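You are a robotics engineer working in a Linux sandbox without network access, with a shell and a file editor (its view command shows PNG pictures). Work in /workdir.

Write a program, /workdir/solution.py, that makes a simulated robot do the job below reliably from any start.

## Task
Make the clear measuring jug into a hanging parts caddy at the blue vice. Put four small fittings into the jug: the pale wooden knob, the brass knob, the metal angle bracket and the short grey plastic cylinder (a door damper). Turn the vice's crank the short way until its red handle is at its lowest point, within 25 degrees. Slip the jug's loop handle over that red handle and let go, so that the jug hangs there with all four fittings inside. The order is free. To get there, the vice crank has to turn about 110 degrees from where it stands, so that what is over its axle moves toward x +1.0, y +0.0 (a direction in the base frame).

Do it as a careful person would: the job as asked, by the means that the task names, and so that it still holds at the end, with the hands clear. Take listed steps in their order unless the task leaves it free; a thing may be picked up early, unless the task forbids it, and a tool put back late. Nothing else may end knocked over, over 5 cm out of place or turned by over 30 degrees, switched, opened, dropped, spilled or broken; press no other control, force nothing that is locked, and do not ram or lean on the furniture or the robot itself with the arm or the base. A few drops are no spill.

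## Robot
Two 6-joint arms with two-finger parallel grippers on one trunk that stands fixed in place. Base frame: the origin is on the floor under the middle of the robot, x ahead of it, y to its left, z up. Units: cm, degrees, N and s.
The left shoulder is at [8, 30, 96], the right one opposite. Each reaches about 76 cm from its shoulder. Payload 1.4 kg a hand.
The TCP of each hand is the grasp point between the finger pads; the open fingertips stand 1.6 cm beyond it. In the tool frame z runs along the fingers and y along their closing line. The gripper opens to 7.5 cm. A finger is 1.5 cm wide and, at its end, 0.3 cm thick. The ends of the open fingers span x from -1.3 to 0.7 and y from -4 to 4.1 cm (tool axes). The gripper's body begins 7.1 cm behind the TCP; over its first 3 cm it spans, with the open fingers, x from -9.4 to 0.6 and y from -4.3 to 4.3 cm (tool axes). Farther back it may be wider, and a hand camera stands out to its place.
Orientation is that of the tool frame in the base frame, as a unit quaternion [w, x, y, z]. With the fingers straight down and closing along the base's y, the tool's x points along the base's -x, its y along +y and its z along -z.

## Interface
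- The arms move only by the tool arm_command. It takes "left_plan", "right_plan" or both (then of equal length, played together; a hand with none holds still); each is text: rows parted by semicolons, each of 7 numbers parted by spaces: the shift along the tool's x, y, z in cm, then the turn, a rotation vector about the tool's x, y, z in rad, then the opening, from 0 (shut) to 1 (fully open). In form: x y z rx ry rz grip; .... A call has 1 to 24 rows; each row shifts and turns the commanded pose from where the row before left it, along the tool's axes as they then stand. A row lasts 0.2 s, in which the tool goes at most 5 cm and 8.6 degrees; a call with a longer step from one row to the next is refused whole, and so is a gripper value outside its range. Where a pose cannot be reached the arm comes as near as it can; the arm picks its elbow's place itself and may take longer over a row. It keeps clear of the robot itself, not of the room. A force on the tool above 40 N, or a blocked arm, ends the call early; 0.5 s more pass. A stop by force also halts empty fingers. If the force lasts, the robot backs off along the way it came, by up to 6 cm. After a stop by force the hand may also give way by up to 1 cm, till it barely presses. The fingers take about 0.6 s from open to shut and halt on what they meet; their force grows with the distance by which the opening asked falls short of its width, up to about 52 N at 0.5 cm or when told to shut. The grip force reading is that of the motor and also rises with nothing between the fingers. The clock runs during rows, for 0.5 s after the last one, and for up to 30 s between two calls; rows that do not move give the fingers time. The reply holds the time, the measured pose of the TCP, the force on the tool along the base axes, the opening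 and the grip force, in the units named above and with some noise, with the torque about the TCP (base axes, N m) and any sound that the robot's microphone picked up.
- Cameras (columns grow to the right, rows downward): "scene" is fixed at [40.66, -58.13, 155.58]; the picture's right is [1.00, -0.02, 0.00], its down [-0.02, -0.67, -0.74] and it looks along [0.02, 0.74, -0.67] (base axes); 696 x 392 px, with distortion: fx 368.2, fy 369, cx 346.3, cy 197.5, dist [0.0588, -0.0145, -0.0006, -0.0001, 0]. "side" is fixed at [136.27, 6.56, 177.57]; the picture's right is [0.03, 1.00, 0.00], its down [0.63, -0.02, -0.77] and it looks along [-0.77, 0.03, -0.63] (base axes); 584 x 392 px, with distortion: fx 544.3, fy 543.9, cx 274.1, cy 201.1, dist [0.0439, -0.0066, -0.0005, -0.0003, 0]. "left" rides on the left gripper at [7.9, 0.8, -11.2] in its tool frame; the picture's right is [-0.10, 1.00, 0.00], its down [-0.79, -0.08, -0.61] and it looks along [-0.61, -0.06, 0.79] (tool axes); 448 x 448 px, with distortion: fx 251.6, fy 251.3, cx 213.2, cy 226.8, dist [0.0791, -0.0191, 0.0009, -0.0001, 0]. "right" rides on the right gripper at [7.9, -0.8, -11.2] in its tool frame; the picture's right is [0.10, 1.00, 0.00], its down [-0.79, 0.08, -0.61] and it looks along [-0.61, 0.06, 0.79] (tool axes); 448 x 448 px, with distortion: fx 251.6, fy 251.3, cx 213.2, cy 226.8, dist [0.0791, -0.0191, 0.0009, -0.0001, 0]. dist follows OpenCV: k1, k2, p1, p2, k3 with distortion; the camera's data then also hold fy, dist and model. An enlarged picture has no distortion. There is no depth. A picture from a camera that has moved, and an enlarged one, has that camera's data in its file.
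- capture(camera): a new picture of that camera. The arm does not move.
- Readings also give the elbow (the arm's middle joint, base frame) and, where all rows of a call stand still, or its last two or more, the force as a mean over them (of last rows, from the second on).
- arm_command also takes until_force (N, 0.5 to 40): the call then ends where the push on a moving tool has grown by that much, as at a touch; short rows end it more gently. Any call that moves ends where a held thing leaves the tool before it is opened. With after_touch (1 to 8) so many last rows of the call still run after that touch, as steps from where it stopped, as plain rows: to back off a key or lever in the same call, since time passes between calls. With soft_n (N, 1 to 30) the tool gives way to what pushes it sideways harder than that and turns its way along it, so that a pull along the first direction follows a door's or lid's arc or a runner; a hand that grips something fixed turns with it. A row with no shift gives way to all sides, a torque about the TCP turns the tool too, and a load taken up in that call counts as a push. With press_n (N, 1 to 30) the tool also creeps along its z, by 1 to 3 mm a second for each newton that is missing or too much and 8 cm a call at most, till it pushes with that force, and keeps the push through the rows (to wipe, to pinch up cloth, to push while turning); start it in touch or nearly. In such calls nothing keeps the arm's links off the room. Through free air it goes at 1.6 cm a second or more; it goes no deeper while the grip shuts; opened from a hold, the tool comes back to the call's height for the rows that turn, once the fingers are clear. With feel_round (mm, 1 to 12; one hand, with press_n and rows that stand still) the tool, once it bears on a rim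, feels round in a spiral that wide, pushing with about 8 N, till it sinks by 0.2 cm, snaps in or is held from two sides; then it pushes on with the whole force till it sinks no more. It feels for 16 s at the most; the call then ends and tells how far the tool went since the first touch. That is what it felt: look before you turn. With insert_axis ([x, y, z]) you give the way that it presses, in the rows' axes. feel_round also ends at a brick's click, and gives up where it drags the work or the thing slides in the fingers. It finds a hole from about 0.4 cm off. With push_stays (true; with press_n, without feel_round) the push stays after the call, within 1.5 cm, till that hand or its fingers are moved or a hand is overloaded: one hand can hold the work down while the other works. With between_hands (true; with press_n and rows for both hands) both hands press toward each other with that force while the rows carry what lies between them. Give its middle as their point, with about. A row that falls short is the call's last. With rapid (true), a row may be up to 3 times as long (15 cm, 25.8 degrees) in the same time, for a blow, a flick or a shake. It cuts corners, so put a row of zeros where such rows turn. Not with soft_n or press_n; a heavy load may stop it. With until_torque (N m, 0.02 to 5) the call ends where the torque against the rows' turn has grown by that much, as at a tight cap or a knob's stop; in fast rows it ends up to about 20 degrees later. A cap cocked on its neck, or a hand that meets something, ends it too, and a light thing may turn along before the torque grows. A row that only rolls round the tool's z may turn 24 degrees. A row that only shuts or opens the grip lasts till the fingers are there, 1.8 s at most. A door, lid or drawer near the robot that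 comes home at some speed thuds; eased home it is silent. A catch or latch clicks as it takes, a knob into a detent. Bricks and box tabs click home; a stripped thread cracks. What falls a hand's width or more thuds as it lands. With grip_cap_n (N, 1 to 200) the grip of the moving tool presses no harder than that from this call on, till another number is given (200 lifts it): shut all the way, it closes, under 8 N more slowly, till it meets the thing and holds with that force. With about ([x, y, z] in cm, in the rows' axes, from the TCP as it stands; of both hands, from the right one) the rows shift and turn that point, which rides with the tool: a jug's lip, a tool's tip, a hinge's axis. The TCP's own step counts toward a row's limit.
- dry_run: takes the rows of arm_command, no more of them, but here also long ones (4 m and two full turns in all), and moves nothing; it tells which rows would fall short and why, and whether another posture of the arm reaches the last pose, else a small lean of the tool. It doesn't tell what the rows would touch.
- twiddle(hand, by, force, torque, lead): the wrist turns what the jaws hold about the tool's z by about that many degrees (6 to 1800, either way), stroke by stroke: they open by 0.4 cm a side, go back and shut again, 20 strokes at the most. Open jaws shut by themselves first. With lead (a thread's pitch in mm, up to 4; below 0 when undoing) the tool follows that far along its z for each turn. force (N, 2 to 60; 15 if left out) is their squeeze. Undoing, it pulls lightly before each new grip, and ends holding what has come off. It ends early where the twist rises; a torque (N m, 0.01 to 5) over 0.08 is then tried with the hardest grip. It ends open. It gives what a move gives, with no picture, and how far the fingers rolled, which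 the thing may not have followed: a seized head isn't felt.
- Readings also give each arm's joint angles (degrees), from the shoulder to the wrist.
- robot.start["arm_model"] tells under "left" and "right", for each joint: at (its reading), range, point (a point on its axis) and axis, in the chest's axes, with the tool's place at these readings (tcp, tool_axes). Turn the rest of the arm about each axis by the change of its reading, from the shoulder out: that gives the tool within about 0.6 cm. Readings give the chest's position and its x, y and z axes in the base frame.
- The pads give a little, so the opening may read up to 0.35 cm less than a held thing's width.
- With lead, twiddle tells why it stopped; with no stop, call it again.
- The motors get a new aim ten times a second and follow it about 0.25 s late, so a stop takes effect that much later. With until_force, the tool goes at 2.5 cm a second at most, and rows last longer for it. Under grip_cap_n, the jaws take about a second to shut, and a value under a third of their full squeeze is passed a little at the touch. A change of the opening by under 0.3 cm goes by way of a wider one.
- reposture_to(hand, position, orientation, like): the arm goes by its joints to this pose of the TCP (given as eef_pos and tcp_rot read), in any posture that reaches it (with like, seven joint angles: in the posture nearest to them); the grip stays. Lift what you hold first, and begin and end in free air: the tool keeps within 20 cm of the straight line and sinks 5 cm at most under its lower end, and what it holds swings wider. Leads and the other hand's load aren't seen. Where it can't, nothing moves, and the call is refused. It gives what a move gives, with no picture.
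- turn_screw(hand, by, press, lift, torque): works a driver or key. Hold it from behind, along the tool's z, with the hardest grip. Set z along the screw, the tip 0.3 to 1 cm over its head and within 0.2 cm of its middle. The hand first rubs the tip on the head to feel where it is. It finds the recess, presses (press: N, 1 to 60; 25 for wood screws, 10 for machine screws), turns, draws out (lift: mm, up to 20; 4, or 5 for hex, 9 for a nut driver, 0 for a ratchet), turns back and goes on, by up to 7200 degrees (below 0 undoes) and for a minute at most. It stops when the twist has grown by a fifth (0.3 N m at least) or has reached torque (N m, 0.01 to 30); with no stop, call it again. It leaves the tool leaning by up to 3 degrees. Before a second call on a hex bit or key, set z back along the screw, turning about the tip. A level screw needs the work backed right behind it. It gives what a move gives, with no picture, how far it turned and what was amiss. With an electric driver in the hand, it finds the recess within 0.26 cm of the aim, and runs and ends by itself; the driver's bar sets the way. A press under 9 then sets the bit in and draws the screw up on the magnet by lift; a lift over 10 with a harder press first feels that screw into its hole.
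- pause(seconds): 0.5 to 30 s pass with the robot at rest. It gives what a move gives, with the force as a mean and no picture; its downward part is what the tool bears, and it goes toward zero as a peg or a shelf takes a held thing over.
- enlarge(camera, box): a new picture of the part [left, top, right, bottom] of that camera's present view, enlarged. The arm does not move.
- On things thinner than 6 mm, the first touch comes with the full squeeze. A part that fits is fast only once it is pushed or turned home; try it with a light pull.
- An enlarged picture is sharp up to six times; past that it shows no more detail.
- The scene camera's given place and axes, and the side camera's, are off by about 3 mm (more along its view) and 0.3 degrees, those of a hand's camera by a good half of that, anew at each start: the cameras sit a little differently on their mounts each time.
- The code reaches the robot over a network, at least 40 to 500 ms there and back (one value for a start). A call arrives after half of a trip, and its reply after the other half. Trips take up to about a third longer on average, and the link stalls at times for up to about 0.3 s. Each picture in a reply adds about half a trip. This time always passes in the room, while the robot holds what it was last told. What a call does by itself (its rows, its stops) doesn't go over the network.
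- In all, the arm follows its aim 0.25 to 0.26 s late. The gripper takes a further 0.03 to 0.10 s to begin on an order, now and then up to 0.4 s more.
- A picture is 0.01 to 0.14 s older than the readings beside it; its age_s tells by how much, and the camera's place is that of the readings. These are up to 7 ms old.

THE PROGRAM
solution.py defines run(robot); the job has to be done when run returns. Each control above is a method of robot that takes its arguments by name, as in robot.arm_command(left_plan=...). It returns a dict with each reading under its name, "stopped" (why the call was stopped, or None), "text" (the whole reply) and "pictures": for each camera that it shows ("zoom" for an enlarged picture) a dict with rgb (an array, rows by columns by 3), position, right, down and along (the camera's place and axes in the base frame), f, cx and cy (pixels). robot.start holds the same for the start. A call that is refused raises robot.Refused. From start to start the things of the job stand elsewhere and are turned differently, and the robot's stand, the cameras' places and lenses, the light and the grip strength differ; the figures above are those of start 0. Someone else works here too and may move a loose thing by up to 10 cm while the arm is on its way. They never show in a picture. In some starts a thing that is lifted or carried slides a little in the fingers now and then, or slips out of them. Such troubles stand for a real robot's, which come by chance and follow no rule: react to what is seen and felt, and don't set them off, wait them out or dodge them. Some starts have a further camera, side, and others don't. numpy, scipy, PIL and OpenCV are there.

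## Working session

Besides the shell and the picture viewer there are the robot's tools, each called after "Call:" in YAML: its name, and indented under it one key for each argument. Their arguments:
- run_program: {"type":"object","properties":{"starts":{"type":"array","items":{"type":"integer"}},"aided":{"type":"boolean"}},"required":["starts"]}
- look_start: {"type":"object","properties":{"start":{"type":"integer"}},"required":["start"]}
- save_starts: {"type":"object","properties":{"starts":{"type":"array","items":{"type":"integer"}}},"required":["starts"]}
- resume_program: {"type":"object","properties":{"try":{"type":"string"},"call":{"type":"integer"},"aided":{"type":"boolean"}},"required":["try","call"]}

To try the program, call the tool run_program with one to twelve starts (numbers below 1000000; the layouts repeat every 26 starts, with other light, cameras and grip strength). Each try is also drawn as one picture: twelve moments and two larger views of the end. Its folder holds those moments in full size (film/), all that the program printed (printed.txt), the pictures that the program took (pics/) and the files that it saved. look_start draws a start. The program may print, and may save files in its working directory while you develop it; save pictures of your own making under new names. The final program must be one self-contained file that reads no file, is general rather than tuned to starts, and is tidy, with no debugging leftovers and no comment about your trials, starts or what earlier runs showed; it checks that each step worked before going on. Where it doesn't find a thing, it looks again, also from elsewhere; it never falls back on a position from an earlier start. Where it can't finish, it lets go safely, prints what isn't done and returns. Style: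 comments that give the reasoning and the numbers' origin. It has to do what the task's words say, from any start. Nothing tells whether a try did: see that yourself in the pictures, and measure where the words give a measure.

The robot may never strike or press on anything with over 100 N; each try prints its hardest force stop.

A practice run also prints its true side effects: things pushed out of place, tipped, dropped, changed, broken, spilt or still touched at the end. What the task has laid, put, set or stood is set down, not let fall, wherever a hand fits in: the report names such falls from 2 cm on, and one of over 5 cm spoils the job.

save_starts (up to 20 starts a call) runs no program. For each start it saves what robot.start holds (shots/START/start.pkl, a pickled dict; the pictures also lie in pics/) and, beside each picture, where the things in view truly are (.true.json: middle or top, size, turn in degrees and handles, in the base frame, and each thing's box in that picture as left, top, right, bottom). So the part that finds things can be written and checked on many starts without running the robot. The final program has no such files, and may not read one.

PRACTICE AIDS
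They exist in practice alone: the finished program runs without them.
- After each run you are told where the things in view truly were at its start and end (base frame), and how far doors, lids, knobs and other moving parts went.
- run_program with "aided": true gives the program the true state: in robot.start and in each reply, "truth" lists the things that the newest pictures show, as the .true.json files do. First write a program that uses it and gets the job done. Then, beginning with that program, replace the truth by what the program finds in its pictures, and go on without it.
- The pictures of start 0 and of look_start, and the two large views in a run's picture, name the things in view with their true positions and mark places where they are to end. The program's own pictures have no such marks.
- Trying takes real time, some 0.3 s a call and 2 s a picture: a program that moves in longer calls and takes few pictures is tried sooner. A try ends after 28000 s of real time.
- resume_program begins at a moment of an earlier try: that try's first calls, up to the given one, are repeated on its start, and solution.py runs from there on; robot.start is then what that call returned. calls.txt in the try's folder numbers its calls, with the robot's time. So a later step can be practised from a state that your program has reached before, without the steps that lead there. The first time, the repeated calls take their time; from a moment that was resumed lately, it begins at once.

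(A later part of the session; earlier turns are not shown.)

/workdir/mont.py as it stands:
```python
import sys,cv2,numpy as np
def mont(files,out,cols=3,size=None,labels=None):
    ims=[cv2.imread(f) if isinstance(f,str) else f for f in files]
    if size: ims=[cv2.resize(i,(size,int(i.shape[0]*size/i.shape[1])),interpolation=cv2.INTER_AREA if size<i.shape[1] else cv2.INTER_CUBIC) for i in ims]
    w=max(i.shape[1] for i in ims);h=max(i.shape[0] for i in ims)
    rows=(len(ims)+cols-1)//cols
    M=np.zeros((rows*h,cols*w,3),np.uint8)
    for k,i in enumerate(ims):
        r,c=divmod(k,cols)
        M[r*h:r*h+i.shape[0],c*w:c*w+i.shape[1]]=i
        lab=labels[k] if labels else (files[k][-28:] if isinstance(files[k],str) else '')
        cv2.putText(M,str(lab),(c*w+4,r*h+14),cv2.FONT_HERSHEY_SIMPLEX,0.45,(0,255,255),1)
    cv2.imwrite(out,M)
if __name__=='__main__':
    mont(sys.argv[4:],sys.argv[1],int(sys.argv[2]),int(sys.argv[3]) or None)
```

View /workdir/v/a.png

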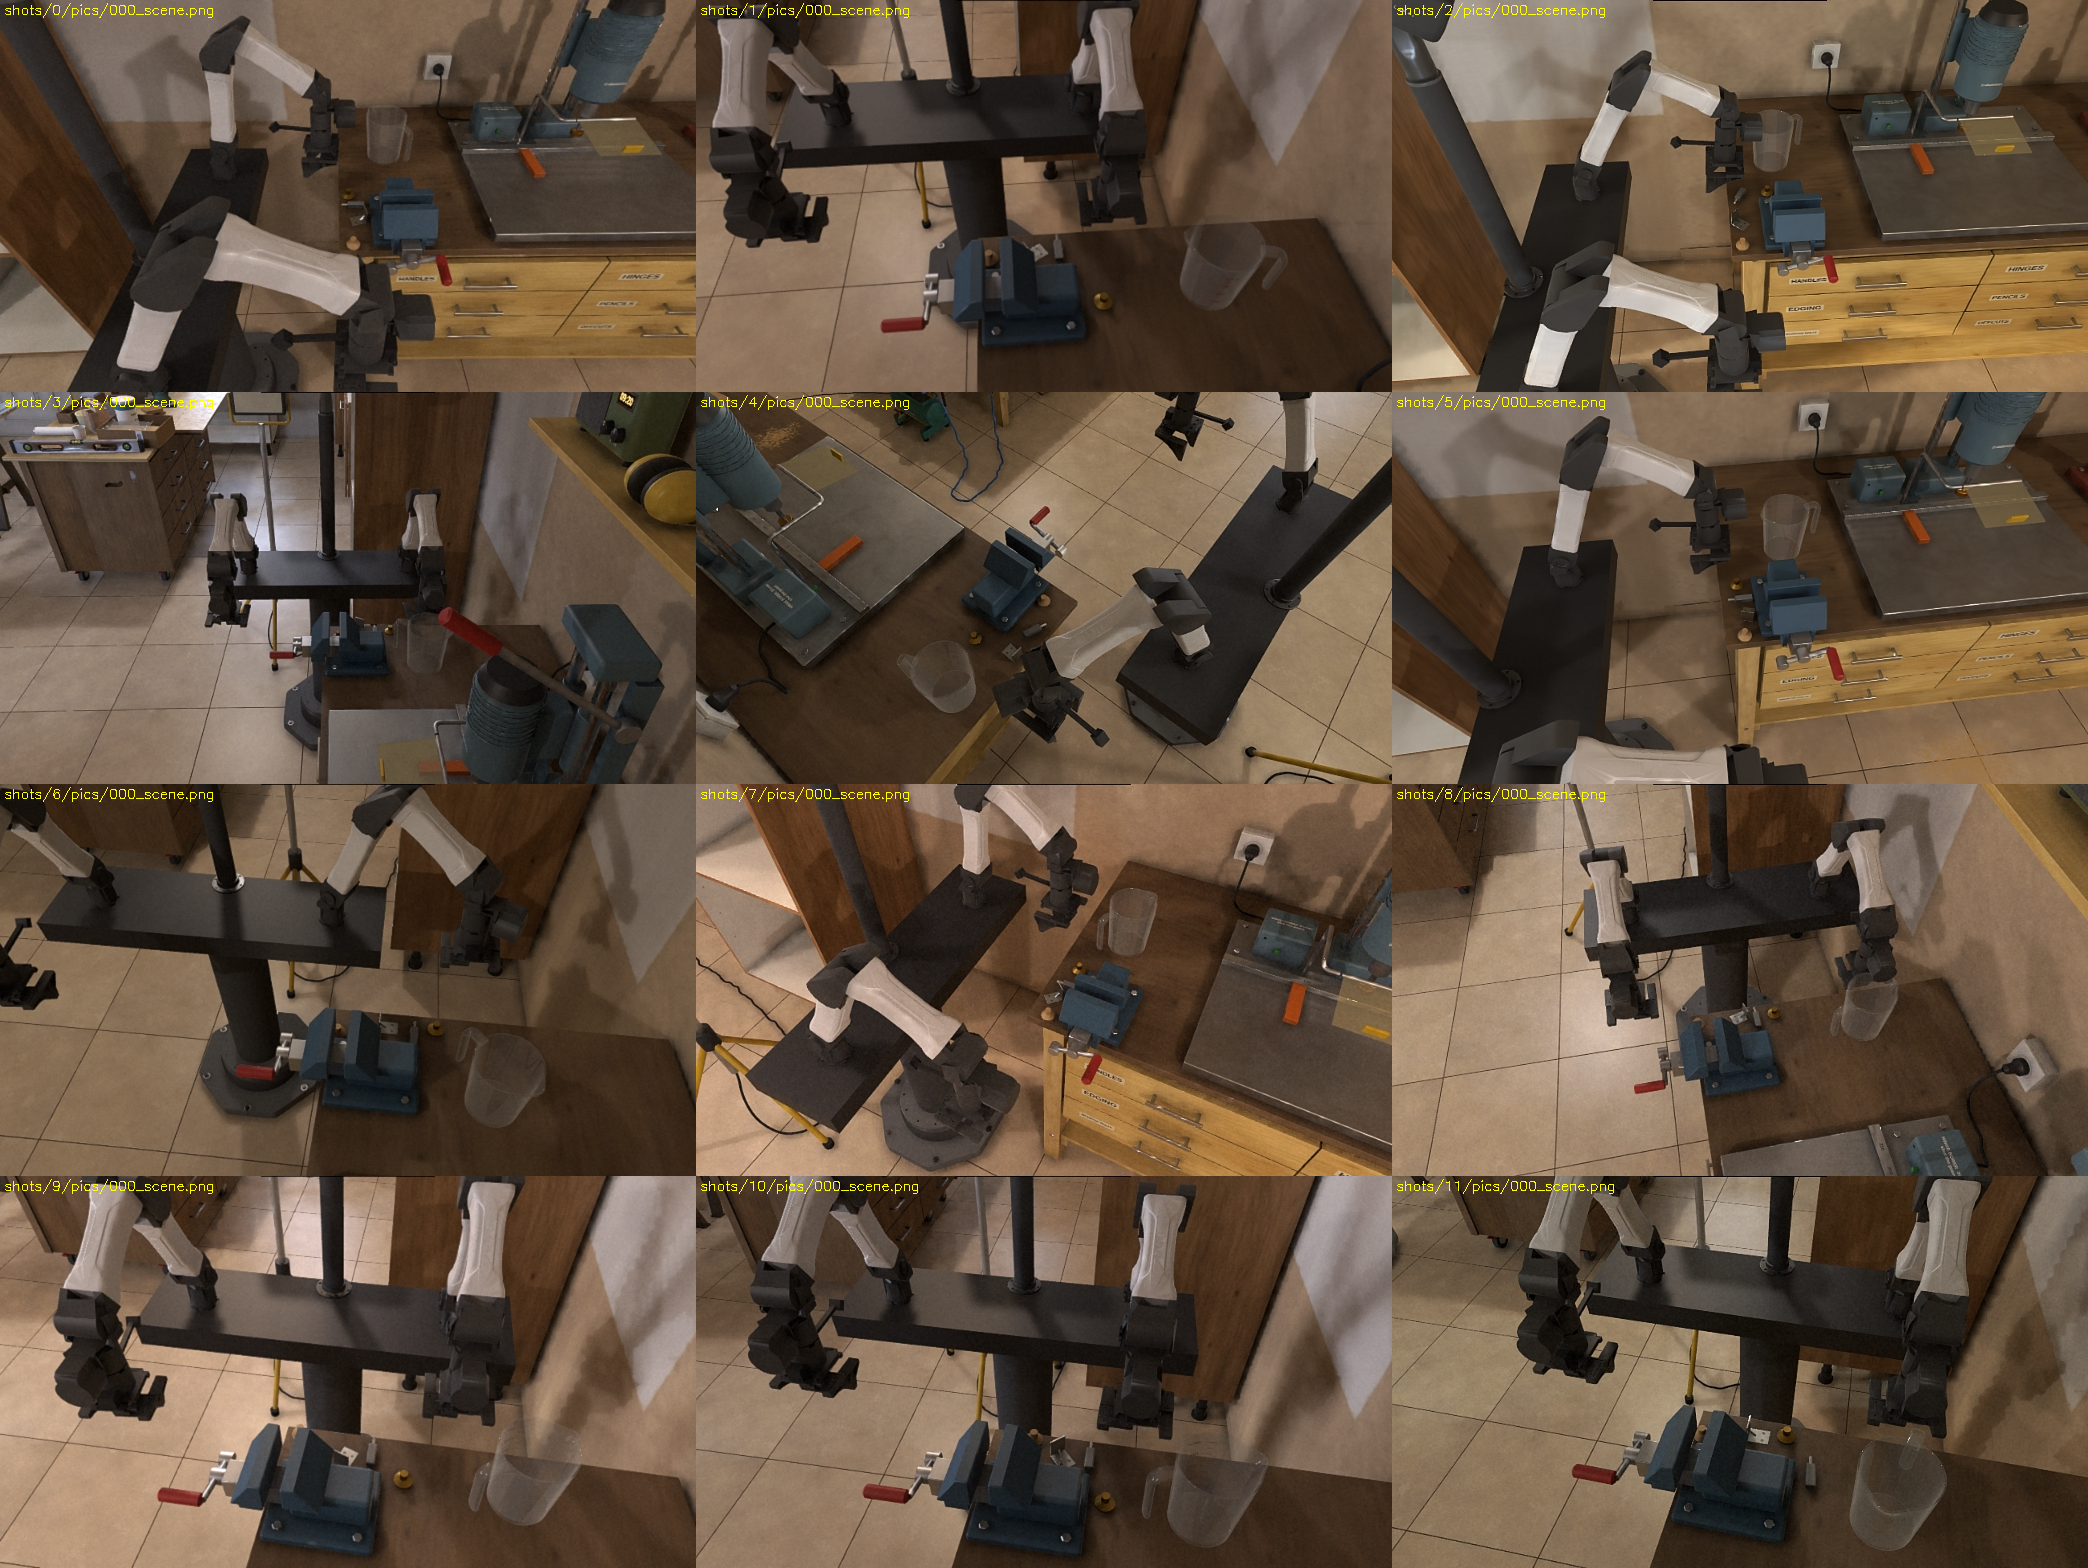

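View /workdir/v/b.png

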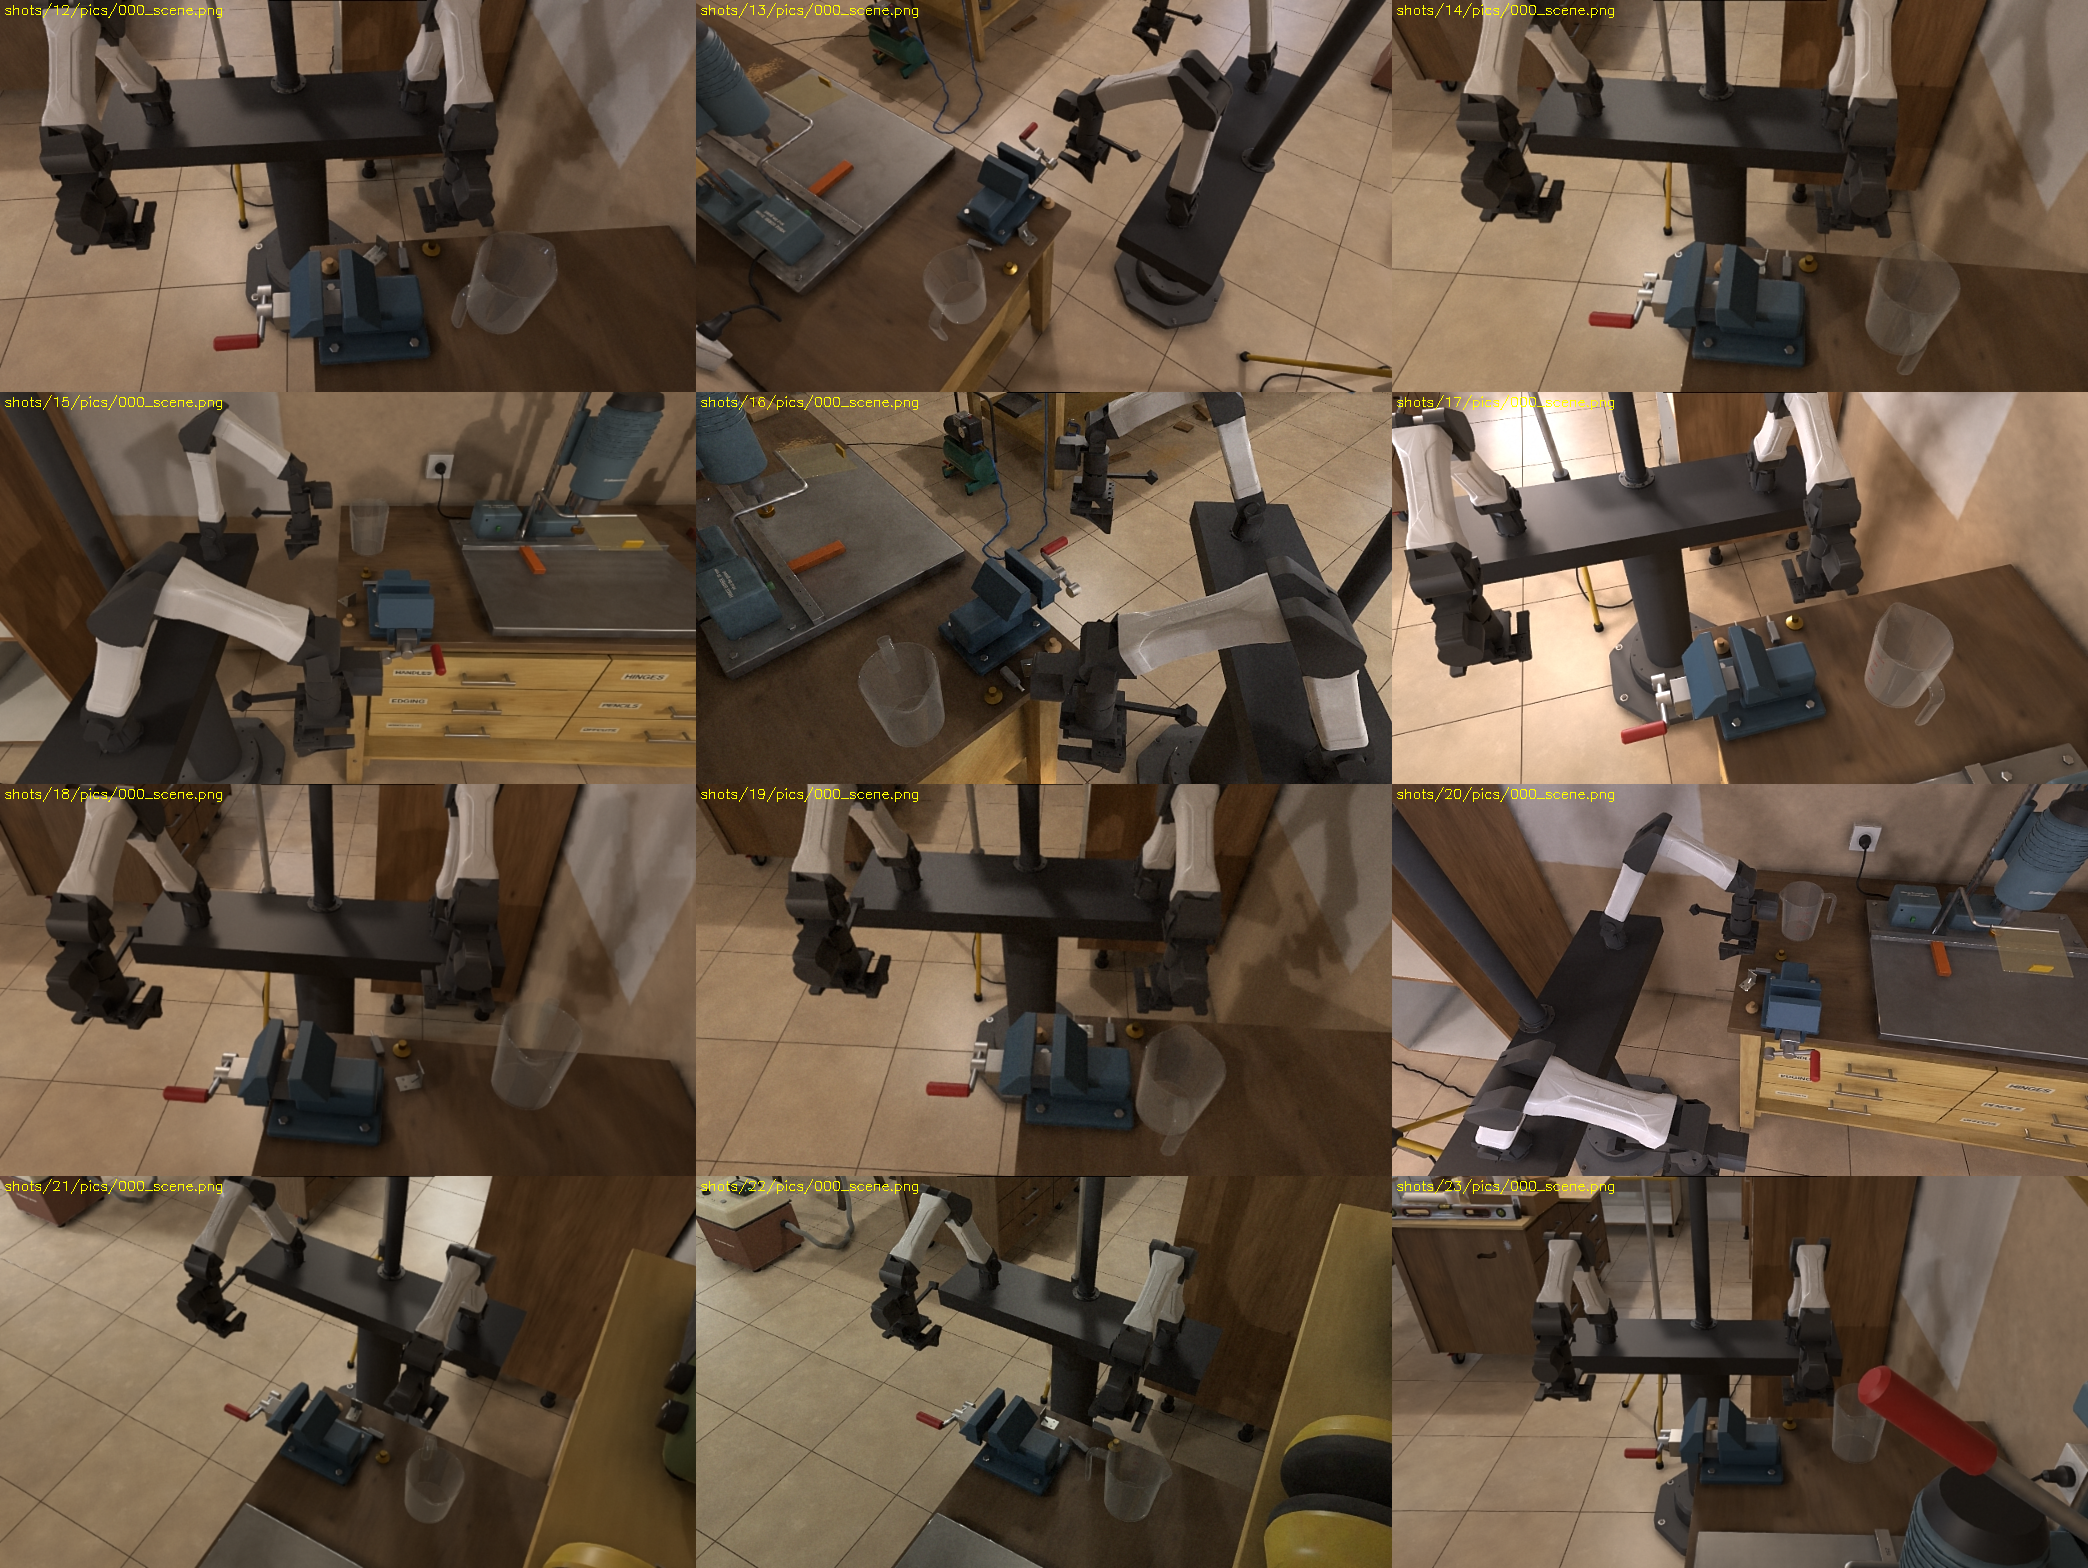

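```bash
cd /workdir; cat > solution.py <<'E'
import numpy as np, pickle, sys, os
def run(robot):
    print([a for a in dir(robot) if not a.startswith('_')])
    s=robot.start
    print(list(s))
    print(s.get('truth'))
    for cam in ('scene','side'):
        p=s['pictures'][cam]
        def proj(P):
            d=np.array(P)-p['position']; z=d@p['along']
            return np.array([p['cx']+p['f']*(d@p['right'])/z,p['cy']+p['f']*(d@p['down'])/z]),p['f']/z
        tr=s['truth']
        if isinstance(tr,dict): tr=tr.get(cam,tr)
        if isinstance(tr,dict): tr=tr['things']
        for t in tr:
            if t['name'] in('measuring jug','vice crank','door damper','angle bracket','vice jaw'):
                c,k=proj(t['centre']); h=k*(12 if t['name'] in('measuring jug','vice crank','vice jaw') else 7)
                r=robot.enlarge(camera=cam,box=[int(c[0]-h),int(c[1]-h),int(c[0]+h),int(c[1]+h)])
                print(t['name'],r['text'],{k:(v if k!='rgb' else v.shape) for k,v in r['pictures']['zoom'].items()})
    r=robot.arm_command(left_plan='0 0 -4 0 0 0 1;0 0 -4 0 0 0 1')
    print(r['text'],list(r['pictures']),list(r))
    r=robot.dry_run(left_plan='-60 0 -4 0 0 0 1;0 0 -4 0 0 0 1')
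    print(r)
E
```

```text
(no output)
```

Call:
run_program:
  starts: [17]
  aided: true

```text
start 17: the program ran to its end; ended at 5 s after 12 calls; force stops 0; side effects: none; picture: runs/003_start17/film.png
truly, at the start (base frame, cm): door knob middle [50.2, 8.6, 87.3], turned 112.0 degrees; measuring jug middle [66.7, 36.9, 93.2], turned -3.0 degrees; angle bracket middle [49.0, 14.0, 88.0], turned 90.0 degrees; door damper middle [48.9, 19.2, 86.7], turned -180.0 degrees; door knob middle [48.5, 24.0, 87.3], turned 90.0 degrees; vice crank middle [62.4, -5.1, 91.7], turned to 70.0 degrees (shut -900.0, open 1350.0); vice jaw middle [61.0, 3.9, 95.4], slid to 0.16 (shut -2.0, open 3.0)
truly, at the end (base frame, cm): door knob middle [50.2, 8.6, 87.3], turned 112.0 degrees; measuring jug middle [66.7, 36.9, 93.2], turned -3.0 degrees; angle bracket middle [49.0, 14.0, 88.0], turned 90.0 degrees; door damper middle [48.9, 19.2, 86.7], turned -180.0 degrees; door knob middle [48.5, 24.0, 87.3], turned 90.0 degrees; vice crank middle [62.4, -5.1, 91.7], turned to 70.0 degrees (shut -900.0, open 1350.0); vice jaw middle [61.0, 3.9, 95.4], slid to 0.16 (shut -2.0, open 3.0)
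truly, parts that move: vice crank turns from -900 (shut) to 1350 (open) degrees: 70 at the start, 70 to 70 on the way, 70 at the end; vice jaw slides from -20 (shut) to 30 (open) mm: 1.6 at the start, 1.6 to 1.6 on the way, 1.6 at the end
[-1.9, 0.5, -3.3]
left_moment: [0.0, -0.06, 0.03]
left_opening: 7.5
left_grasp_force: 0.0
left_joint angles: [0.3, 24.8, 0.0, 79.2, 76.6, 90.5, -0.3]
left_elbow: [19.08, 29.9, 120.0]
right_eef_pos: [39.76, -30.08, 88.46]
right_tcp_rot: [0.002, 0.001, 1.0, 0.003]
right_contact_force: [-0.2, -0.4, 0.0]
right_moment: [0.03, 0.0, -0.01]
right_opening: 7.5
right_grasp_force: 0.0
right_joint angles: [-0.3, 26.8, 0.0, 93.3, 59.8, 89.6, -0.2]
right_elbow: [19.91, -30.11, 119.6]
left joints allow a turn about the tool's z of: [120.0, -120.0]
chest position: [0.02, -0.02, 95.99]
chest axes: [[1.0, 0.0, 0.0], [0.0, 1.0, 0.0], [0.0, 0.0, 1.0]] [] ['stopped', 'text', 't', 'left_eef_pos', 'left_tcp_rot', 'left_contact_force', 'left_moment', 'left_opening', 'left_grasp_force', 'left_joint angles', 'left_elbow', 'right_eef_pos', 'right_tcp_rot', 'right_contact_force', 'right_moment', 'right_opening', 'right_grasp_force', 'right_joint angles', 'right_elbow', "left joints allow a turn about the tool's z of", 'chest position', 'chest axes', 'truth', 'pictures']
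{'stopped': None, 'text': 'left hand would fall short: row 1, 2 (row 1: joint 4 at its end (1 is at the shoulder); short by 53.9 cm and 0.0 degrees; no clear posture reaches the last pose from here)', 'left hand would fall short': 'row 1, 2 (row 1: joint 4 at its end (1 is at the shoulder); short by 53.9 cm and 0.0 degrees; no clear posture reaches the last pose from here)', 'truth': [{'name': 'door knob', 'centre': [50.2, 8.6, 87.3], 'size': [3.4, 3.4, 2.6], 'yaw': 112.0, 'tilt': 0, 'foot_top_z': [86.0, 88.6]}, {'name': 'measuring jug', 'centre': [66.7, 36.9, 93.2], 'size': [17.3, 12.0, 14.5], 'yaw': -3.0, 'tilt': 0, 'foot_top_z': [86.0, 100.5], 'handles': [[74.7, 36.6, 94.0]]}, {'name': 'angle bracket', 'centre': [49.0, 14.0, 88.0], 'size': [4.0, 3.0, 4.0], 'yaw': 90.0, 'tilt': 0, 'foot_top_z': [86.0, 90.0]}, {'name': 'door damper', 'centre': [48.9, 19.2, 86.7], 'size': [6.2, 1.6, 1.4], 'yaw': -180.0, 'tilt': 0, 'foot_top_z': [86.0, 87.4]}, {'name': 'door knob', 'centre': [48.5, 24.0, 87.3], 'size': [3.4, 3.4, 2.6], 'yaw': 90.0, 'tilt': 0, 'foot_top_z': [86.0, 88.6]}, {'name': 'vice crank', 'centre': [62.4, -5.1, 91.7], 'handles': [[66.6, -7.7, 93.3]], 'moves': 'turns', 'axis': [0.0, 1.0, 0.0], 'pivot': [61.0, -2.2, 91.2], 'now': 70.0, 'shut_open': [-900.0, 1350.0]}, {'name': 'vice jaw', 'centre': [61.0, 3.9, 95.4], 'moves': 'slides', 'axis': [0.0, 1.0, 0.0], 'now': 0.16, 'shut_open': [-2.0, 3.0]}], 'pictures': {}}
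```

```bash
cd /workdir; ls -R runs/003_start17; cat runs/003_start17/calls.txt; head -c 3500 runs/003_start17/printed.txt; python3 mont.py v/a.png 4 500 runs/003_start17/pics/*zoom*.png
```

```text
runs/003_start17:
calls.txt
film
film.png
pics
printed.txt
solution.py

runs/003_start17/film:
00_0s.png
01_0s.png
02_0s.png
03_5s.png
04_5s.png
05_5s.png
06_5s.png
07_5s.png
08_5s.png
09_5s.png
10_5s.png
11_5s.png

runs/003_start17/pics:
000_left.json
000_left.png
000_right.json
000_right.png
000_scene.json
000_scene.png
000_side.json
000_side.png
001_zoom.json
001_zoom.png
002_zoom.json
002_zoom.png
003_zoom.json
003_zoom.png
004_zoom.json
004_zoom.png
005_zoom.json
005_zoom.png
006_zoom.json
006_zoom.png
007_zoom.json
007_zoom.png
008_zoom.json
008_zoom.png
009_zoom.json
009_zoom.png
010_zoom.json
010_zoom.png
1 0.2 s enlarge
2 0.6 s enlarge
3 0.9 s enlarge
4 1.3 s enlarge
5 1.6 s enlarge
6 2.0 s enlarge
7 2.4 s enlarge
8 2.8 s enlarge
9 3.1 s enlarge
10 3.5 s enlarge
11 4.8 s arm_command
12 5.1 s dry_run
['Refused', 'start']
['stopped', 'text', 't', 'left_eef_pos', 'left_tcp_rot', 'left_contact_force', 'left_moment', 'left_opening', 'left_grasp_force', 'left_joint angles', 'left_elbow', 'right_eef_pos', 'right_tcp_rot', 'right_contact_force', 'right_moment', 'right_opening', 'right_grasp_force', 'right_joint angles', 'right_elbow', 'chest position', 'chest axes', 'truth', 'pictures', 'arm_model']
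[{'name': 'door knob', 'centre': [50.2, 8.6, 87.3], 'size': [3.4, 3.4, 2.6], 'yaw': 112.0, 'tilt': 0, 'foot_top_z': [86.0, 88.6]}, {'name': 'measuring jug', 'centre': [66.7, 36.9, 93.2], 'size': [17.3, 12.0, 14.5], 'yaw': -3.0, 'tilt': 0, 'foot_top_z': [86.0, 100.5], 'handles': [[74.7, 36.6, 94.0]]}, {'name': 'angle bracket', 'centre': [49.0, 14.0, 88.0], 'size': [4.0, 3.0, 4.0], 'yaw': 90.0, 'tilt': 0, 'foot_top_z': [86.0, 90.0]}, {'name': 'door damper', 'centre': [48.9, 19.2, 86.7], 'size': [6.2, 1.6, 1.4], 'yaw': -180.0, 'tilt': 0, 'foot_top_z': [86.0, 87.4]}, {'name': 'door knob', 'centre': [48.5, 24.0, 87.3], 'size': [3.4, 3.4, 2.6], 'yaw': 90.0, 'tilt': 0, 'foot_top_z': [86.0, 88.6]}, {'name': 'vice crank', 'centre': [62.4, -5.1, 91.7], 'handles': [[66.6, -7.7, 93.3]], 'moves': 'turns', 'axis': [0.0, 1.0, 0.0], 'pivot': [61.0, -2.2, 91.2], 'now': 70.0, 'shut_open': [-900.0, 1350.0]}, {'name': 'vice jaw', 'centre': [61.0, 3.9, 95.4], 'moves': 'slides', 'axis': [0.0, 1.0, 0.0], 'now': 0.16, 'shut_open': [-2.0, 3.0]}]
measuring jug 2.79 times; it has an f, cx and cy of its own {'position': array([102.25,  -1.75, 168.52]), 'right': array([0.2507, 0.9681, 0.    ]), 'down': array([ 0.7522, -0.1948, -0.6295]), 'along': array([-0.6094,  0.1578, -0.777 ]), 'f': 1419.5, 'cx': -114.6, 'cy': -18.1, 'age_s': 0.114, 'rgb': (390, 696, 3)}
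angle bracket 5.35 times; it has an f, cx and cy of its own {'position': array([102.25,  -1.75, 168.52]), 'right': array([0.2507, 0.9681, 0.    ]), 'down': array([ 0.7522, -0.1948, -0.6295]), 'along': array([-0.6094,  0.1578, -0.777 ]), 'f': 2728.3, 'cx': 298.7, 'cy': -13.4, 'age_s': 0.112, 'rgb': (390, 696, 3)}
door damper 5.51 times; it has an f, cx and cy of its own {'position': array([102.25,  -1.75, 168.52]), 'right': array([0.2507, 0.9681, 0.    ]), 'down': array([ 0.7522, -0.1948, -0.6295]), 'along': array([-0.6094,  0.1578, -0.777 ]), 'f': 2805.4, 'cx': 156.9, 'cy': -8.5, 'age_s': 0.064, 'rgb': (390, 696, 3)}
vice crank 2.70 times; it has an f, cx and cy of its own {'position': array([102.25,  -1.75, 168.52]), 'right': array([0.2507, 0.9681, 0.    ]), 'down': array([ 0.7522, -0.1948, -0.6295]), 'along': array([-0.6094,  0.1578, -0.777 ]), 'f': 1373.2, 'cx': 565.8, 'cy': -113.8, 'age_s': 0.112, 'rgb': (390, 696, 3)}
vice jaw 2.67 times; it has an f, cx and cy of its own {'position': array([102.25,  -1.75, 168.52]), 'right': array([0.2507, 0.9681, 0.    ]), 'down': array([ 0.7522, -0.1948, -0.6295]), 'along': array([-0.6094,  0.1578, -0.777 ]), 'f': 1360.4, 'cx': 428.6, 'cy': -30.6, 'age_s': 0.11, 'rgb': (390, 696, 3)}
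measuring jug 4.41 times; it has an f, cx and cy of its own {'position': array([ 38.28, -67.  , 196.  ]), 'right': array([ 0.9924, -0.1227,  0.    ]), 'down': array([-0.0949, -0.768 , -0.6334]), 'along': array([ 0.0777,  0.6286, -0.7739]), 'f': 2398.7, 'cx': 43.7, 'cy': 479.9, 'age_s': 0.067, 'rgb': (391, 584, 3)}
angle bracket 6.87 times; it has an f, cx and cy of its own {'position': array([ 38.28, -67.  , 196.  ]), 'right': array([ 0.9924, -0.1227,  0.    ]), 'down': array([-0.0949, -0.768 , -0.
```

View /workdir/v/a.png

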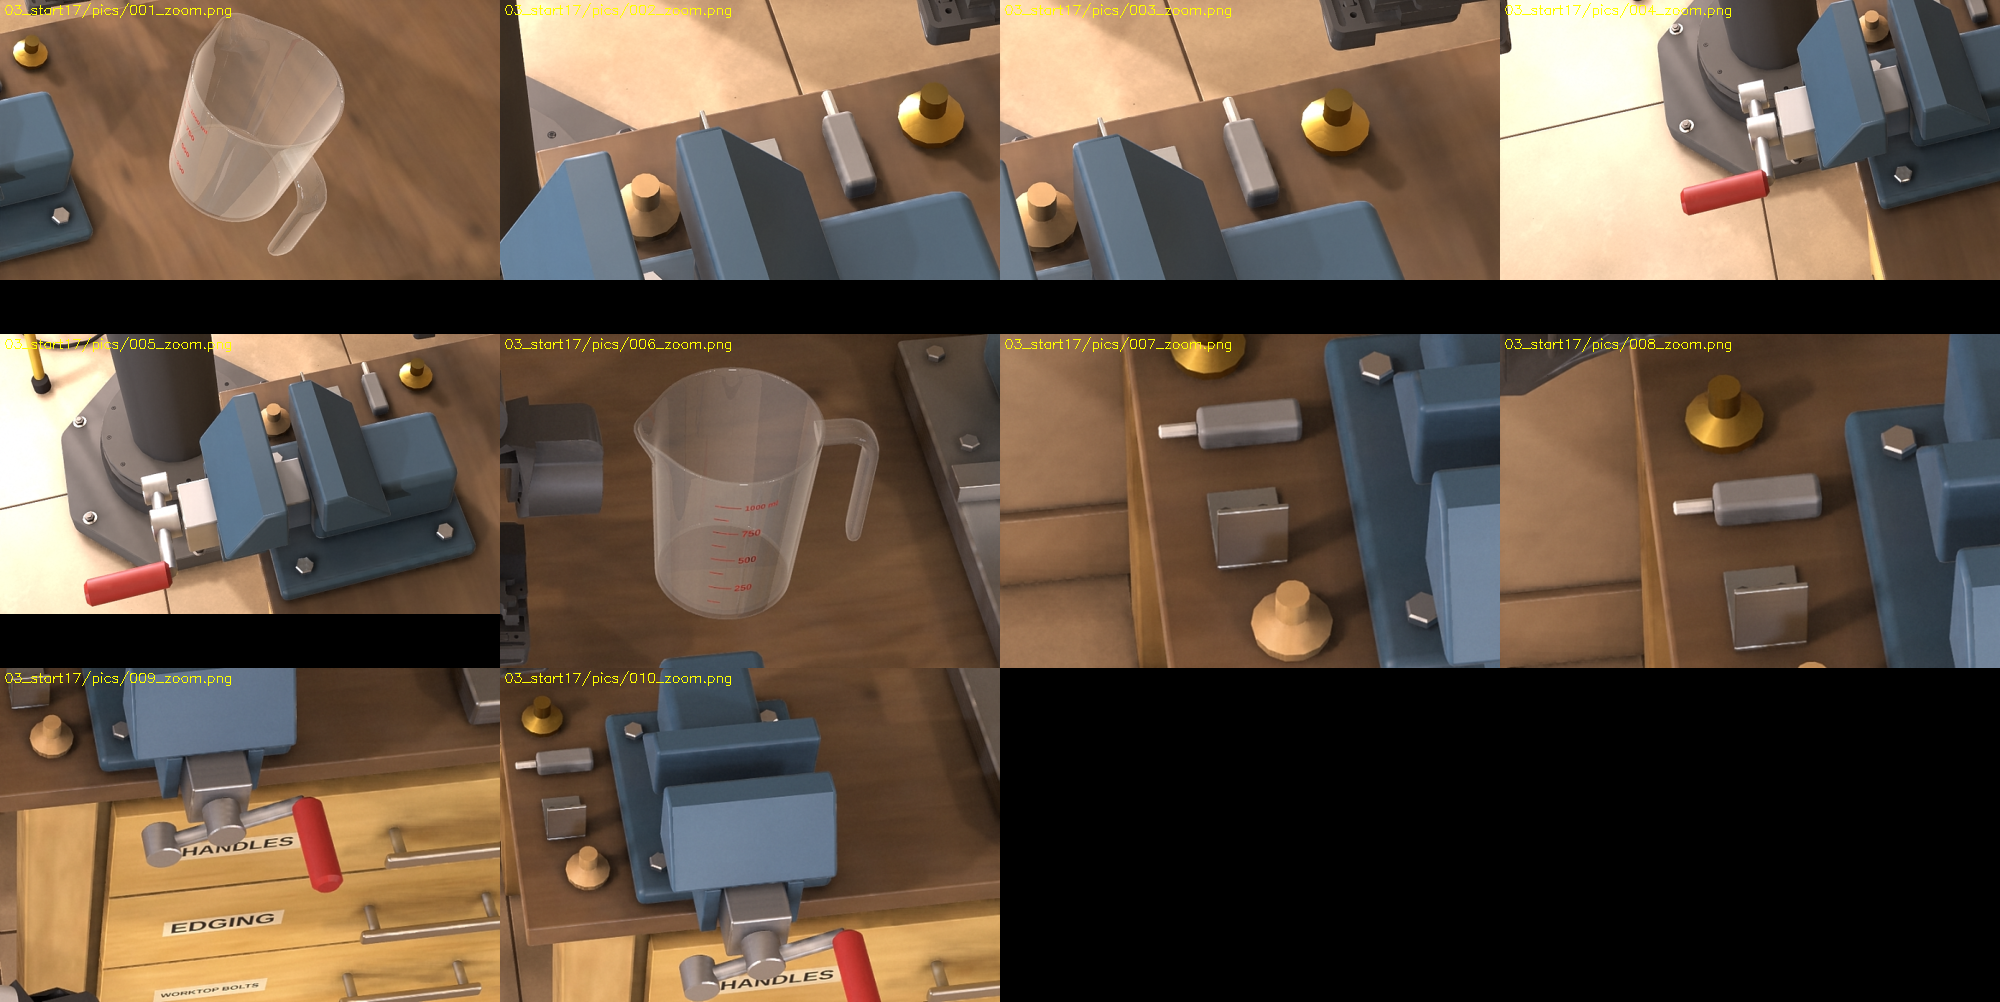

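```bash
cd /workdir; python3 mont.py v/a.png 2 1000 runs/003_start17/pics/{001,006,009,005}_zoom.png
```

```text
(no output)
```

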